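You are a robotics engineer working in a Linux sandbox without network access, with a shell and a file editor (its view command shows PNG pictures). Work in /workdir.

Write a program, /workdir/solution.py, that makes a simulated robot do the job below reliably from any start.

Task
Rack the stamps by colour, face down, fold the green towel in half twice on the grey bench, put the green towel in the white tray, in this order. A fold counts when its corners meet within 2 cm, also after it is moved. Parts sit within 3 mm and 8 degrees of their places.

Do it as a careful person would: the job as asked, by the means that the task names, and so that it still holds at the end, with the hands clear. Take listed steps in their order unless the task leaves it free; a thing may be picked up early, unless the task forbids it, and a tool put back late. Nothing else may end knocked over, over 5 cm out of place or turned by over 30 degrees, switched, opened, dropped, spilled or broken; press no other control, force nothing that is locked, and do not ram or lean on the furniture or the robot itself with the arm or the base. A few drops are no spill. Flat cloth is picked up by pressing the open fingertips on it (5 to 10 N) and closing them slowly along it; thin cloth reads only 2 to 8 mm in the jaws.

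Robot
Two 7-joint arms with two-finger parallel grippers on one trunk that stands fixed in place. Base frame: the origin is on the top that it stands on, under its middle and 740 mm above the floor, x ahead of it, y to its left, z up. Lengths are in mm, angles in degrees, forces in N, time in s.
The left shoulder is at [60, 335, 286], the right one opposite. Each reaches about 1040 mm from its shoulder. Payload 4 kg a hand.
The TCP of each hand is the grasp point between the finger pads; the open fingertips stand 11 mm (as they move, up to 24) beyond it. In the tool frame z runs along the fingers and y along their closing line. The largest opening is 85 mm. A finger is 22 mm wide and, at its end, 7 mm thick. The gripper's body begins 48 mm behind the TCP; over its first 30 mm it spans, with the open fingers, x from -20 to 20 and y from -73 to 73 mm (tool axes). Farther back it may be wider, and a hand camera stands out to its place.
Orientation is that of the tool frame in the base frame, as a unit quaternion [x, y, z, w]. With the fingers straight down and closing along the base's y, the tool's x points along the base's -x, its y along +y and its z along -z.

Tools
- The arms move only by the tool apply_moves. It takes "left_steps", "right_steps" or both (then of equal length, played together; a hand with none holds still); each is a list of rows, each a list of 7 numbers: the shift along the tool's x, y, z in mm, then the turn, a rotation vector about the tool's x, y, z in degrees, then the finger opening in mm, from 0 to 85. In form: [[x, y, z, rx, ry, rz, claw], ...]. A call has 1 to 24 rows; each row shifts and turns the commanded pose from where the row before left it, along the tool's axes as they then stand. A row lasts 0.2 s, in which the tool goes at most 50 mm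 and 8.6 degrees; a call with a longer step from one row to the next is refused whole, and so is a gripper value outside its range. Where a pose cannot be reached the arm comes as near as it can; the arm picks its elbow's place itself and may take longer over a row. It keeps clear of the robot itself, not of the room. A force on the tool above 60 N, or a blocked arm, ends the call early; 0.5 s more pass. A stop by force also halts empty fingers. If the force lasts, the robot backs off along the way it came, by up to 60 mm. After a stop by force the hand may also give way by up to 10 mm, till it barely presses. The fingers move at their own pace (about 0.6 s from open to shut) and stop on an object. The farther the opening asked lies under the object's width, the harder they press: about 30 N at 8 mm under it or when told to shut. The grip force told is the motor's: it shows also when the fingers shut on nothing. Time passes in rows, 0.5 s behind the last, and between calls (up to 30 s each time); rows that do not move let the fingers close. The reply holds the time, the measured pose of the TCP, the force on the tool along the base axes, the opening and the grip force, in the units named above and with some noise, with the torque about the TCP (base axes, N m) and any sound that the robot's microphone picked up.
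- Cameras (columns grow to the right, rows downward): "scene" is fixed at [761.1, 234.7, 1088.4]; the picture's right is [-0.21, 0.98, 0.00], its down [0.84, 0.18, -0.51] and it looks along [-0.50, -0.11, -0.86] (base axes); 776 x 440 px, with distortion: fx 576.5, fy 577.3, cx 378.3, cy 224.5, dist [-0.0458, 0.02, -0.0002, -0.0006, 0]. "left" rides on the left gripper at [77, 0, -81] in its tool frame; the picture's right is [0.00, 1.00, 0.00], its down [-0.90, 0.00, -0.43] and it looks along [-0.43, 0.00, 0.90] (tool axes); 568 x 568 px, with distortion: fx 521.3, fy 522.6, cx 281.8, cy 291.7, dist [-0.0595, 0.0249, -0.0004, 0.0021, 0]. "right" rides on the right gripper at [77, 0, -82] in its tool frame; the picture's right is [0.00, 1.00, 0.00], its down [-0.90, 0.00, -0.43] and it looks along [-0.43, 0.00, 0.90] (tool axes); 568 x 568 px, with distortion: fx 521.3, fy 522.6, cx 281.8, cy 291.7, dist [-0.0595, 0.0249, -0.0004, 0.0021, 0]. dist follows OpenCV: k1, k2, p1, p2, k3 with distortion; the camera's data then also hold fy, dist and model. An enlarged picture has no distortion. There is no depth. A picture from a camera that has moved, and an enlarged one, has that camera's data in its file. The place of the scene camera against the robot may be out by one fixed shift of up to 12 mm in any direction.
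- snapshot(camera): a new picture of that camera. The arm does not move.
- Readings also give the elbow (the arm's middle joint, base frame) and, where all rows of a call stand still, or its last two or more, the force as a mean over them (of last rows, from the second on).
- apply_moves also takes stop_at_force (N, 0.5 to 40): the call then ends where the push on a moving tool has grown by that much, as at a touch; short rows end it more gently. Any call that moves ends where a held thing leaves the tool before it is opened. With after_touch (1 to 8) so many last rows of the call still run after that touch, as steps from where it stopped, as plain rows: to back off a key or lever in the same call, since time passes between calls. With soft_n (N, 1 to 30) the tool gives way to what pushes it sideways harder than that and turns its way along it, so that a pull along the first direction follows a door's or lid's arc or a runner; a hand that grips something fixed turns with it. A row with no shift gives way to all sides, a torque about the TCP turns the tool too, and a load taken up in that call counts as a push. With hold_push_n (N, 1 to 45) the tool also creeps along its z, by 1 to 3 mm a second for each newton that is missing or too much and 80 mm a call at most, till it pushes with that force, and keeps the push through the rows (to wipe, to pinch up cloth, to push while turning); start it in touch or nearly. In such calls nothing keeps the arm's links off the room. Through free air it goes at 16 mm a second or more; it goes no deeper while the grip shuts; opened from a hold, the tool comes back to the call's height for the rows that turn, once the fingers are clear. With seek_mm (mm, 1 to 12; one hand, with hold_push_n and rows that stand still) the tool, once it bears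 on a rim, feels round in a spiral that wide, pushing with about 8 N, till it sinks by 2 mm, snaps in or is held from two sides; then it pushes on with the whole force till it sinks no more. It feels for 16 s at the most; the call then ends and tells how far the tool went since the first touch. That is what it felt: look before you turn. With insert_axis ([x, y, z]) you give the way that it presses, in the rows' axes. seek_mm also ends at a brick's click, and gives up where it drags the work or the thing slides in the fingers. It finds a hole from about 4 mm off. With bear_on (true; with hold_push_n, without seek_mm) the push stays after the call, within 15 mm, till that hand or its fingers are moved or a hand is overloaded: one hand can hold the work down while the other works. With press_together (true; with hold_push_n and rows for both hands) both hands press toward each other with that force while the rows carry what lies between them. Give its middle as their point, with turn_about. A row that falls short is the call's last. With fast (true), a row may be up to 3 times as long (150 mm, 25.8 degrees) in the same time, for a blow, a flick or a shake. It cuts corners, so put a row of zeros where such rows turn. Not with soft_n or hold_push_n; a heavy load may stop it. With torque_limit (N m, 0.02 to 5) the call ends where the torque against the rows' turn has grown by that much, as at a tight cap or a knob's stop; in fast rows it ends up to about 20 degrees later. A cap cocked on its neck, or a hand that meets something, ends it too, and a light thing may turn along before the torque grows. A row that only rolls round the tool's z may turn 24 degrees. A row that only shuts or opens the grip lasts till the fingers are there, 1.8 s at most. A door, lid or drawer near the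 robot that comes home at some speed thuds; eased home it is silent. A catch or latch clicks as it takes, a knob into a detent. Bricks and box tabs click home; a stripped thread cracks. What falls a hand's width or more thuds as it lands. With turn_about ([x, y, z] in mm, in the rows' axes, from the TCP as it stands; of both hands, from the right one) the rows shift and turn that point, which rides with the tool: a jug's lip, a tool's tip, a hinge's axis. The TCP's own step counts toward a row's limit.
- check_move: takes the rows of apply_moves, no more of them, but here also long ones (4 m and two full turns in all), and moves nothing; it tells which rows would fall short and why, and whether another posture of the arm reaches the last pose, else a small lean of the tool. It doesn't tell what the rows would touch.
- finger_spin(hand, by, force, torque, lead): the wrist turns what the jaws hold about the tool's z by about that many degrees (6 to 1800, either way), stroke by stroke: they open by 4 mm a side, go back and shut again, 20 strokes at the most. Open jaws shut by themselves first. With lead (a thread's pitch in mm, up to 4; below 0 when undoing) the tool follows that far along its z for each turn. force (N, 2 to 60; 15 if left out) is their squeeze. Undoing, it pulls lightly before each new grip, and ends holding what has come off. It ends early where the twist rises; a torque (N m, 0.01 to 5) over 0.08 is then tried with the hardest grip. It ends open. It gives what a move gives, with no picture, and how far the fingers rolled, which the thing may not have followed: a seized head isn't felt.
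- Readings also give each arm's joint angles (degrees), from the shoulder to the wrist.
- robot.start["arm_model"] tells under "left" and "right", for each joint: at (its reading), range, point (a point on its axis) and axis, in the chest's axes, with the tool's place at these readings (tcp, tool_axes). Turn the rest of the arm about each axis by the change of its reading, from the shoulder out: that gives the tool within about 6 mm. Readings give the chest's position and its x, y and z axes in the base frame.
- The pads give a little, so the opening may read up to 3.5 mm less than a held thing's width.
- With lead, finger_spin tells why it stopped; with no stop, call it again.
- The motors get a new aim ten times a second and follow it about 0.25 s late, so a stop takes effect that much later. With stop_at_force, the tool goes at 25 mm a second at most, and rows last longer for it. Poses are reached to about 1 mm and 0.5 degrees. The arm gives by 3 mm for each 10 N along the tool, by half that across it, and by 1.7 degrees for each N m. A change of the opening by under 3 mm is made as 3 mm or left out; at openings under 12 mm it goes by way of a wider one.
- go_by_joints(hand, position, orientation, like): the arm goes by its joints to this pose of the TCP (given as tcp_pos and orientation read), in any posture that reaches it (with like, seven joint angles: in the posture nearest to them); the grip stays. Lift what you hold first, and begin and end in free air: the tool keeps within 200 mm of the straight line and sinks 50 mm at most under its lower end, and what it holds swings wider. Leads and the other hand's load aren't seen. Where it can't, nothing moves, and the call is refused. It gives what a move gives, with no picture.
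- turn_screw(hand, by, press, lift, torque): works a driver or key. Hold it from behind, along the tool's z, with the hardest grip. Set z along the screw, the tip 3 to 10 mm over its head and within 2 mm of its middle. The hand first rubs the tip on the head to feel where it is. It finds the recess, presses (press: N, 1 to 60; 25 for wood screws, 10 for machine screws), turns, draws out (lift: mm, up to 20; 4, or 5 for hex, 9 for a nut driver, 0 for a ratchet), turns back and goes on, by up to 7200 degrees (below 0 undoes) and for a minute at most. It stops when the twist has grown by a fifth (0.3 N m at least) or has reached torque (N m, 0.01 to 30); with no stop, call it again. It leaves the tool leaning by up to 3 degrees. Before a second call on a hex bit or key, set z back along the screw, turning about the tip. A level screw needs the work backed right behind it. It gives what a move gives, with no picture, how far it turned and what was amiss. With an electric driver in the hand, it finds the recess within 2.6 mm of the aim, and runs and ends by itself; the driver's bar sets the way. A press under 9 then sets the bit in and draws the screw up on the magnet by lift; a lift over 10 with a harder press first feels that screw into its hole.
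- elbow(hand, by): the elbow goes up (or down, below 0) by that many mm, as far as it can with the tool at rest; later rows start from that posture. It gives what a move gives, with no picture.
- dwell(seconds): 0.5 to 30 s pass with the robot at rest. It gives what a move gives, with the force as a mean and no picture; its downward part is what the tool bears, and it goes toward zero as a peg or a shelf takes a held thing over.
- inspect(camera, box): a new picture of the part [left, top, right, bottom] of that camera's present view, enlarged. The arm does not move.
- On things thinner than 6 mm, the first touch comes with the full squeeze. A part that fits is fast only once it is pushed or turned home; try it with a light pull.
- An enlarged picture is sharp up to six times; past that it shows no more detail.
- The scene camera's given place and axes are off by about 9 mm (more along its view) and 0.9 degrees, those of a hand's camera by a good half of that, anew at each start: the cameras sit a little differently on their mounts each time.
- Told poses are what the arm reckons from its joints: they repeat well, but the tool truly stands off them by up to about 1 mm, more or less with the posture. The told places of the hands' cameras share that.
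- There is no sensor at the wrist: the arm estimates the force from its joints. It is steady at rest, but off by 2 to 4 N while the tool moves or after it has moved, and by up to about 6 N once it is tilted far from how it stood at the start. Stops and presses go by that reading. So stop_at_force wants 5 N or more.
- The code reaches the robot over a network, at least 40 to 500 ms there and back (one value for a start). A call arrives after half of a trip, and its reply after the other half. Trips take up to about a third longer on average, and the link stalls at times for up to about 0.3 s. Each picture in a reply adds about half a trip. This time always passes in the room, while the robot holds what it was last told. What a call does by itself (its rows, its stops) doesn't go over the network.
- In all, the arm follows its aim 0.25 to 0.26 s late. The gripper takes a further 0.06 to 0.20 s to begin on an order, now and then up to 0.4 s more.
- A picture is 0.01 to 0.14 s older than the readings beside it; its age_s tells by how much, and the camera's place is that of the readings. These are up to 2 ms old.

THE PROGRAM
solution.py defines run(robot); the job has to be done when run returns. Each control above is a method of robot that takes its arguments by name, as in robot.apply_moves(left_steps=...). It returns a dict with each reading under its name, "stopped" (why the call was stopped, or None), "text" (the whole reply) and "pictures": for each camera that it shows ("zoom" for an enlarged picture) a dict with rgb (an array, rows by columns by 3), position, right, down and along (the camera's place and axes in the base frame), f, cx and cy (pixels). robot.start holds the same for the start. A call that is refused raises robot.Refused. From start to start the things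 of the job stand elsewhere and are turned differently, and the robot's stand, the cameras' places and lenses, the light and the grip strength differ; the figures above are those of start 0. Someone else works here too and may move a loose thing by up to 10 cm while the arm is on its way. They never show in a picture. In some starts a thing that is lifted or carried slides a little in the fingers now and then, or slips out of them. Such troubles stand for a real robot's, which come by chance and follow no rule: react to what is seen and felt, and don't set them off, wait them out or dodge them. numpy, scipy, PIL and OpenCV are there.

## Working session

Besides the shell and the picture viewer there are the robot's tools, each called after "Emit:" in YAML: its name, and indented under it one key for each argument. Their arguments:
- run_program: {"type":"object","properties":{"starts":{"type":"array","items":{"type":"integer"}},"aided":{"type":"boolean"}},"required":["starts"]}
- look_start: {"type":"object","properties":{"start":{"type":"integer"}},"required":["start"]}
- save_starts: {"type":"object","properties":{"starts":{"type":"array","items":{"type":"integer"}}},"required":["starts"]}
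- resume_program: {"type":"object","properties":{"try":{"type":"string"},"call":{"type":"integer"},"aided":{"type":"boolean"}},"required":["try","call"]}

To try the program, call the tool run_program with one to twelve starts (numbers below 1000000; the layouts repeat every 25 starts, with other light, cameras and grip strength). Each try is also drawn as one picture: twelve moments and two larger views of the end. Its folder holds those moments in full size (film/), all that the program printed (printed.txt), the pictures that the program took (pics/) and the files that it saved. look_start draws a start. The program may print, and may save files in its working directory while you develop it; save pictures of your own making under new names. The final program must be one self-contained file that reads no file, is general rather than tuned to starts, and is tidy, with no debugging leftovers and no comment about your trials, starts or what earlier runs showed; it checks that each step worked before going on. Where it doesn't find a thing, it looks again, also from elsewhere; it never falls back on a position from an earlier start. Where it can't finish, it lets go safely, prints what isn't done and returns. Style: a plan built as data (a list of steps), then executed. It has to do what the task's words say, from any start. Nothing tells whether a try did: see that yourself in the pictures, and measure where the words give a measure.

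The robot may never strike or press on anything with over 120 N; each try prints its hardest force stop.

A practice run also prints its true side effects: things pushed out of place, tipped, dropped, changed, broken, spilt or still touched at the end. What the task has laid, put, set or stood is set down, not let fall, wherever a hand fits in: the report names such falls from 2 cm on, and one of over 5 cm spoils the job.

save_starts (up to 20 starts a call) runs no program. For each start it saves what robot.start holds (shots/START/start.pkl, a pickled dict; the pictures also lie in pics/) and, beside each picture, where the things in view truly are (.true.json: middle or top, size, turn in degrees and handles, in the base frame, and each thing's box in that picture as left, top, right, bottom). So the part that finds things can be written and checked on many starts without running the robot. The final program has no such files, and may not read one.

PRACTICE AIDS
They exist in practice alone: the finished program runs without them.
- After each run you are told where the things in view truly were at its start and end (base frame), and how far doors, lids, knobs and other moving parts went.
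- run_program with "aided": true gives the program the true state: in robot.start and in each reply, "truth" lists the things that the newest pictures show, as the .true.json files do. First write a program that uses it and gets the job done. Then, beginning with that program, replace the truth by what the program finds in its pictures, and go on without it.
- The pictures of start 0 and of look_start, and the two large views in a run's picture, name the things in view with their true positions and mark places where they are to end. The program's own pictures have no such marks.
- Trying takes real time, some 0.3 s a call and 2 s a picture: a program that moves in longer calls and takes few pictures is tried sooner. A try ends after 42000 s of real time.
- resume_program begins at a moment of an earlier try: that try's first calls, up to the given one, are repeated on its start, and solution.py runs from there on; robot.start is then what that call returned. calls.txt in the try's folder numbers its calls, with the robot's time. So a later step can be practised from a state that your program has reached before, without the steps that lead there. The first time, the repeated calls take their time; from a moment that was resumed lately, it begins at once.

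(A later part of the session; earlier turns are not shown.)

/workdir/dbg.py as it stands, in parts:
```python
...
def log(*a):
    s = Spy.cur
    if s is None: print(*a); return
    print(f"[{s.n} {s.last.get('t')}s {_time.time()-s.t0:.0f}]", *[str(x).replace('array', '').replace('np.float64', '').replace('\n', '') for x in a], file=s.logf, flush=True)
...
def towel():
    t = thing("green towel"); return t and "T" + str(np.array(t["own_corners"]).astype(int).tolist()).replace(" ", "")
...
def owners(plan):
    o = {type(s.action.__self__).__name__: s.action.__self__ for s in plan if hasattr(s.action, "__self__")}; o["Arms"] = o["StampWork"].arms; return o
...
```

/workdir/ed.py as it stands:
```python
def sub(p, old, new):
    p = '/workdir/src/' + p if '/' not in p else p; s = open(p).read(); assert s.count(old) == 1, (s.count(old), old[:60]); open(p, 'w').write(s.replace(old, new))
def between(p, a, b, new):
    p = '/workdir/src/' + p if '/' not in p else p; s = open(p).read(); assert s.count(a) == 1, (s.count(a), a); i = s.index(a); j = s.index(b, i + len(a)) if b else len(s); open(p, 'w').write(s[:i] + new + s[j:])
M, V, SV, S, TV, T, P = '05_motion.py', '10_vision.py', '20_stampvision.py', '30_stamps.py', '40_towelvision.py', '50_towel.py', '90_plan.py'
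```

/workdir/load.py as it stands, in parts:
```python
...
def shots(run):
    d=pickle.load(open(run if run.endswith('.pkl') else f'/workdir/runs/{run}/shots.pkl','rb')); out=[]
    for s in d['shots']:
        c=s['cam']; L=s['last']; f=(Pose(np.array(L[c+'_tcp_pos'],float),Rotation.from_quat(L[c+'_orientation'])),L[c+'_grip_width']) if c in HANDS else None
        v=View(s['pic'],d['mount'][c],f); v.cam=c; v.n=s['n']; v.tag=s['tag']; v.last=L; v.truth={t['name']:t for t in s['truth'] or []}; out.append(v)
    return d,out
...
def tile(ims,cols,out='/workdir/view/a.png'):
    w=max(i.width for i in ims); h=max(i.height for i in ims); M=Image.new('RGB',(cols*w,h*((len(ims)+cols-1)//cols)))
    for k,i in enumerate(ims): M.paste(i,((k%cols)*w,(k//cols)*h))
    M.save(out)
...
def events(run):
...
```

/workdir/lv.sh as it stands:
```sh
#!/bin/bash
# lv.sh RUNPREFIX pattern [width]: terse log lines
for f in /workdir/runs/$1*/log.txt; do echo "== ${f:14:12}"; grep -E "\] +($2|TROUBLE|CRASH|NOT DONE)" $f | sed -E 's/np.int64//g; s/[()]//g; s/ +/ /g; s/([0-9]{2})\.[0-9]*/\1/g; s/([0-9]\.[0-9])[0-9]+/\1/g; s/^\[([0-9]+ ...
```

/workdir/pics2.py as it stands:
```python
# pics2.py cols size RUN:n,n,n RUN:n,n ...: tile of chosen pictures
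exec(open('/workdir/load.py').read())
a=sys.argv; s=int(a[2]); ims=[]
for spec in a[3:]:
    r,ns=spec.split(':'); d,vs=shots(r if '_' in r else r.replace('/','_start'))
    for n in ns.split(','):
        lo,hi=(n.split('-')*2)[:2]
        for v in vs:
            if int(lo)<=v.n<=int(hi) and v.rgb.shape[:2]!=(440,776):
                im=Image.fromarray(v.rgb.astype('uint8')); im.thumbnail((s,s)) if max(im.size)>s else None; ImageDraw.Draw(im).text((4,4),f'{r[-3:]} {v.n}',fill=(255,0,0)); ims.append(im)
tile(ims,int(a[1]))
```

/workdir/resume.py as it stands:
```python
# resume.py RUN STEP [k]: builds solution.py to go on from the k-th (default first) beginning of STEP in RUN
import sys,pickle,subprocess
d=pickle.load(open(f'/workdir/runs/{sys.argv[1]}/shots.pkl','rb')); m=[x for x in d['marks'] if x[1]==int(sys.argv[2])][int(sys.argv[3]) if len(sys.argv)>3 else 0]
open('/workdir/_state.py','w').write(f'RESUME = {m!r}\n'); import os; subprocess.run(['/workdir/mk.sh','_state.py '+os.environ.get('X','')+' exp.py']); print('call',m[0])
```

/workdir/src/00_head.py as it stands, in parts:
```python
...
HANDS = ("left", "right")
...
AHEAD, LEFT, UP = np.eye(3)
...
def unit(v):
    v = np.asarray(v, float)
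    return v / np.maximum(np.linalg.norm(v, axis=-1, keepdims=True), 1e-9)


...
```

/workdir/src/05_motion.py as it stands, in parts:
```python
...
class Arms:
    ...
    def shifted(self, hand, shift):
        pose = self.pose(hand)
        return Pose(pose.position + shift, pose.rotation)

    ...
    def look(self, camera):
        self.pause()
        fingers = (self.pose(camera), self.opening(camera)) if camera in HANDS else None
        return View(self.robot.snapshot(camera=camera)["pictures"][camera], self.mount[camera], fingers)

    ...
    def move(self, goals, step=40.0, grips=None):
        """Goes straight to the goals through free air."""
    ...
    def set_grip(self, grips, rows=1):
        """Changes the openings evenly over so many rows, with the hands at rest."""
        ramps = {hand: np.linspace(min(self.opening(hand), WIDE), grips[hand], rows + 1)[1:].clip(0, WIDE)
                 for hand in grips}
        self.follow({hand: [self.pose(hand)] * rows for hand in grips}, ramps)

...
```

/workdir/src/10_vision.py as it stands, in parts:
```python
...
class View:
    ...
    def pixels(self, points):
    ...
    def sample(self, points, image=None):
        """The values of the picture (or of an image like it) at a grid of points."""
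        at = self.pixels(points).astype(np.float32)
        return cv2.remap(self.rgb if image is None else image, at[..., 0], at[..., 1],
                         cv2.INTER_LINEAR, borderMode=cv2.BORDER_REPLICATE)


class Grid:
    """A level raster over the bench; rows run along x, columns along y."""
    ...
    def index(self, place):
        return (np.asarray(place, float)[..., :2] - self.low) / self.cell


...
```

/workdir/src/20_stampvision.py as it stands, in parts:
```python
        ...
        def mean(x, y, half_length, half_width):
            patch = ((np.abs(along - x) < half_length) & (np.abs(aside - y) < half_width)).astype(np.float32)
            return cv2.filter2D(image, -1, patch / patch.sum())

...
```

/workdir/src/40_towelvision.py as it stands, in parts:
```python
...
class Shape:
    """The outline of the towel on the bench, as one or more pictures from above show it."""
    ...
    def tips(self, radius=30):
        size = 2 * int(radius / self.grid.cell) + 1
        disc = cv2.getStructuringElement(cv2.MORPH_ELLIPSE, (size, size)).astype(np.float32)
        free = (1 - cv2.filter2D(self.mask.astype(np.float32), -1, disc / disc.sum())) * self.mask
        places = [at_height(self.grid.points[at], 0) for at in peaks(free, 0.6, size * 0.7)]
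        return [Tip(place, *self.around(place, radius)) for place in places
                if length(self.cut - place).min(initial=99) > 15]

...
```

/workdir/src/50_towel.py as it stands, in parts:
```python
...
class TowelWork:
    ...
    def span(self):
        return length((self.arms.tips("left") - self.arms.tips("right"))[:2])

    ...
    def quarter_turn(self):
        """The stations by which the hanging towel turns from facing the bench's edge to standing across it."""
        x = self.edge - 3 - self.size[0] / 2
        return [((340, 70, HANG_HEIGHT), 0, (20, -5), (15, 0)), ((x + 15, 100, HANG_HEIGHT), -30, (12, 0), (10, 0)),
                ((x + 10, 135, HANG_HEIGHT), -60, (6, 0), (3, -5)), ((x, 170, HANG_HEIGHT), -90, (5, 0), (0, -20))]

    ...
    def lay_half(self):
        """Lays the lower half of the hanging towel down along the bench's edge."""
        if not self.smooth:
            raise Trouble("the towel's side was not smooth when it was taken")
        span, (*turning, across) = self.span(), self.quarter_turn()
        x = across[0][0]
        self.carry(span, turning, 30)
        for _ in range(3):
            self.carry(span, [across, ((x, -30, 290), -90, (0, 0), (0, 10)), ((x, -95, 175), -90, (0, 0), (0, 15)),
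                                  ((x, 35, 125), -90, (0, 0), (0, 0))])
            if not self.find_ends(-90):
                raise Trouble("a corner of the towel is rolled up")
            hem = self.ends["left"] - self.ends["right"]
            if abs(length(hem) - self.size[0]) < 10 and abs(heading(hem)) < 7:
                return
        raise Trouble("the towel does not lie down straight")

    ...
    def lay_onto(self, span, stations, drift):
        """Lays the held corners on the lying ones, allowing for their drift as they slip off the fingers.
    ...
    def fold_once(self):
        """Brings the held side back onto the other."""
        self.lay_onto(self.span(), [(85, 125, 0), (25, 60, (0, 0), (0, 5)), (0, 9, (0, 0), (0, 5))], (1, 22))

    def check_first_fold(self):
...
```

Emit:
resume_program:
  try: "052_start186"
  call: 567
  aided: true

```text
start 186: the program ran to its end; ended at 1039 s after 31 calls; force stops 0; side effects: none; picture: runs/053_start186/film.png
truly, at the start (base frame, mm): red clay stamp middle [379.0, 22.0, 25.0], turned 39.0 degrees; orange clay stamp middle [219.0, -219.0, 25.0], turned 178.0 degrees; yellow clay stamp middle [418.0, -142.0, 25.0], turned 92.0 degrees; green clay stamp middle [225.0, 56.0, 25.0], turned 176.0 degrees; blue clay stamp middle [243.0, -175.0, 25.0], turned 122.0 degrees; purple clay stamp middle [286.0, -94.0, 25.0], turned 87.0 degrees; pink clay stamp middle [306.0, -178.0, 25.0], turned -109.0 degrees; white clay stamp middle [226.0, -129.0, 25.0], turned -160.0 degrees; black clay stamp middle [272.0, -17.0, 25.0], turned 20.0 degrees; green towel middle [122.0, 140.0, 19.0], its own corners [[227.0, 203.0, 1.0], [135.0, 174.0, 1.0], [-5.0, 187.0, 1.0], [126.0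, 10.0, 1.0]], 28% lying open; towel tray top [250.0, 510.0, 4.0], turned 90.0 degrees
truly, at the end (base frame, mm): yellow clay stamp middle [97.0, -126.0, 33.0], turned 92.0 degrees; pink clay stamp middle [184.0, -215.0, 33.0], turned -139.0 degrees; green towel middle [293.0, 45.0, 3.0], its own corners [[433.0, 138.0, 1.0], [147.0, 141.0, 15.0], [155.0, 142.0, 5.0], [439.0, 128.0, 1.0]], 50% lying open; grey bench top [100.0, 150.0, 0.0], turned 90.0 degrees; towel tray top [250.0, 510.0, 4.0], turned 90.0 degrees; white tray middle [250.0, 510.0, 15.0], turned 90.0 degrees
```

```bash
cd /workdir; ./lv.sh 053 'see'; cat > t_rel.py <<'E'
exec(open('/workdir/load.py').read())
ims=[]
for run in sys.argv[2:]:
  d,vs=shots(run)
  for cam in sys.argv[1].split(','):
    V=[v for v in vs if v.cam==cam][:-1]
    for v in V:
        im=Image.fromarray((v.rgb*1.25).clip(0,255).astype('uint8')); D=ImageDraw.Draw(im)
        for p in v.pixels(np.array(v.truth['green towel']['own_corners'])): D.ellipse([p[0]-3,p[1]-3,p[0]+3,p[1]+3],fill=(255,0,0))
        ims.append(im.crop((100,230,468,530)).resize((276,225)))
tile(ims,len(V))
E
python3 t_rel.py left,right 053_start186
```

```text
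== 053_start186
573 see down [425 106 10] T[[435,105,32],[148,118,31],[156,142,5],[432,129,1]]
578 see open [425 105 9.] T[[433,114,33],[157,117,38],[154,141,6],[436,127,1]]
583 see moved [426 113 9.] T[[432,121,31],[153,125,33],[154,141,6],[438,129,1]]
588 see moved [426 120 8.] T[[432,128,30],[148,136,23],[155,141,5],[438,129,1]]
593 see moved [426 127 8.] T[[432,136,29],[147,142,14],[155,142,5],[438,129,1]]
598 see up [426 128 118] T[[433,138,1],[147,141,15],[155,142,5],[439,128,1]]
```

View /workdir/view/a.png

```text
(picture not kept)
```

```bash
cd /workdir && python3 - <<'E'
exec(open('/workdir/load.py').read())
ims=[]
for r in (175,176,177,178,180,181,182,183,184,185,186):
    run=f'052_start{r}'; d,vs=shots(run); e=[e for e in events(run) if e['kind']=='fold' and e['step']==12][-1]
    v=[v for v in vs if v.n<=e['n'] and v.cam=='right'][-1]; c=Shape([v],d['grey']['right']).points.mean(0); G=Grid(c-(95,115,0),c+(95,115,0),6,0.8)
    a=v.sample(G.points).sum(2); m=np.median(a[60:-60,60:-60]); im=Image.fromarray(((a/m-1)*350+140).clip(0,255).astype('uint8')).convert('RGB'); D=ImageDraw.Draw(im); D.text((2,2),str(r),fill=(255,0,0))
    for p in G.index(e['T']): D.ellipse([p[1]-2,p[0]-2,p[1]+2,p[0]+2],fill=(255,0,0))
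    ims.append(im)
tile(ims,6)
E
```

```text
(no output)
```

View /workdir/view/a.png

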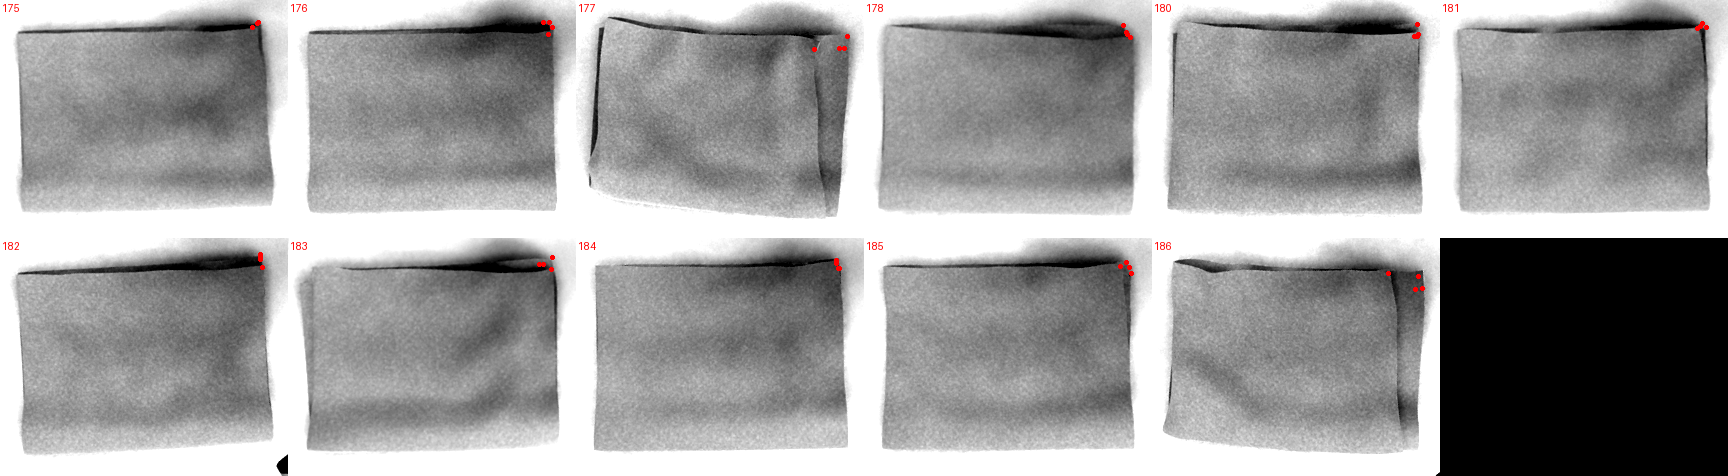

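```bash
cd /workdir && python3 - <<'E'
exec(open('/workdir/ed.py').read())
sub(T, '((x, 35, 125), -90, (0, 0), (0, 0))', '((x, 0, 115), -90, (0, -14), (3, -14))')
sub(T, '''        """Brings the held side back onto the other."""
        self.lay_onto(self.span(), [(85, 125, 0), (25, 60, (0, 0), (0, 5)), (0, 9, (0, 0), (0, 5))], (1, 22))
''', '''        """Brings the held side back onto the other, on a shallow slope that keeps the upper layer drawn."""
        descent = [(105, 95, 0)] + [(short, z, (0, 0), (0, 5)) for short, z in ((55, 45), (20, 16), (0, 9))]
        self.lay_onto(self.span(), descent, (1, 21))
''')
E
cat > x2.py <<'E'
ONCE = 1
def prepare(robot, arms, plan):
    t = owners(plan)["TowelWork"]; q = t.quarter_turn(); t.quarter_turn = lambda: q[-1:] * 2; t.lay_half()
    def see(tag):
        for h in HANDS: arms.look(h)
        log("see", tag, arms.tips("left").round(), towel())
    def release(hands, away, opening, rise):
        ahead = unit(away); see("down"); arms.set_grip(dict.fromkeys(HANDS, 20)); see("open")
        for k in range(3):
            arms.move({h: arms.shifted(h, 7.3 * ahead - 0.7 * UP) for h in HANDS}, 8); see("moved")
        arms.move({h: arms.shifted(h, 110 * UP) for h in HANDS}, 25); see("up")
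    t.release = release; t.fold_once()
    raise KeyboardInterrupt
E
X="x2.py" python3 resume.py 052_start186 11
```

```text
call 567
```

Emit:
resume_program:
  try: "052_start186"
  call: 567
  aided: true

```text
start 186: the program ran to its end; ended at 1055 s after 38 calls; force stops 0; side effects: none; picture: runs/054_start186/film.png
truly, at the start (base frame, mm): red clay stamp middle [379.0, 22.0, 25.0], turned 39.0 degrees; orange clay stamp middle [219.0, -219.0, 25.0], turned 178.0 degrees; yellow clay stamp middle [418.0, -142.0, 25.0], turned 92.0 degrees; green clay stamp middle [225.0, 56.0, 25.0], turned 176.0 degrees; blue clay stamp middle [243.0, -175.0, 25.0], turned 122.0 degrees; purple clay stamp middle [286.0, -94.0, 25.0], turned 87.0 degrees; pink clay stamp middle [306.0, -178.0, 25.0], turned -109.0 degrees; white clay stamp middle [226.0, -129.0, 25.0], turned -160.0 degrees; black clay stamp middle [272.0, -17.0, 25.0], turned 20.0 degrees; green towel middle [122.0, 140.0, 19.0], its own corners [[227.0, 203.0, 1.0], [135.0, 174.0, 1.0], [-5.0, 187.0, 1.0], [126.0, 10.0, 1.0]], 28% lying open; towel tray top [250.0, 510.0, 4.0], turned 90.0 degrees
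truly, at the end (base frame, mm): yellow clay stamp middle [97.0, -126.0, 33.0], turned 92.0 degrees; pink clay stamp middle [184.0, -215.0, 33.0], turned -139.0 degrees; green towel middle [291.0, 56.0, 3.0], its own corners [[435.0, 137.0, 5.0], [151.0, 153.0, 9.0], [156.0, 170.0, 5.0], [446.0, 142.0, 1.0]], 51% lying open; grey bench top [100.0, 150.0, 0.0], turned 90.0 degrees; towel tray top [250.0, 510.0, 4.0], turned 90.0 degrees; white tray middle [250.0, 510.0, 15.0], turned 90.0 degrees
```

```bash
cd /workdir; ./lv.sh 054 'see|ends|sharp|\[ease|\[wall'; python3 pics2.py 6 300 054/186:0-9999 2>&1 | tail -1; python3 - <<'E'
exec(open('/workdir/load.py').read())
d,vs=shots('054_start186'); ims=[]
for v in vs[:2]+vs[2:3]+vs[4:5]+vs[-4:-3]+vs[-2:-1]:
    im=Image.fromarray(v.rgb.astype('uint8')); im.thumbnail((284,284)); ims.append(im)
tile(ims,6)
E
```

```text
== 054_start186
573 sharp 90
575 sharp 72
575 ends {[442,128],[146,142]} 295 T[[442,-5,137],[157,-4,136],[153,136,11],[444,129,1]]
580 see down [425 108 10] T[[436,107,32],[150,125,31],[155,165,11],[446,142,1]]
585 see open [424 109 10] T[[434,117,34],[154,126,36],[155,166,10],[446,142,1]]
590 see moved [425 115 9.] T[[434,124,32],[152,133,32],[156,169,5],[446,142,1]]
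595 see moved [426 122 9.] T[[434,131,31],[150,145,23],[158,170,2],[446,142,1]]
600 see moved [426 130 7.] T[[436,138,17],[150,153,9],[158,171,1],[446,142,1]]
605 see up [426 130 118] T[[435,137,5],[151,153,9],[156,170,5],[446,142,1]]
```

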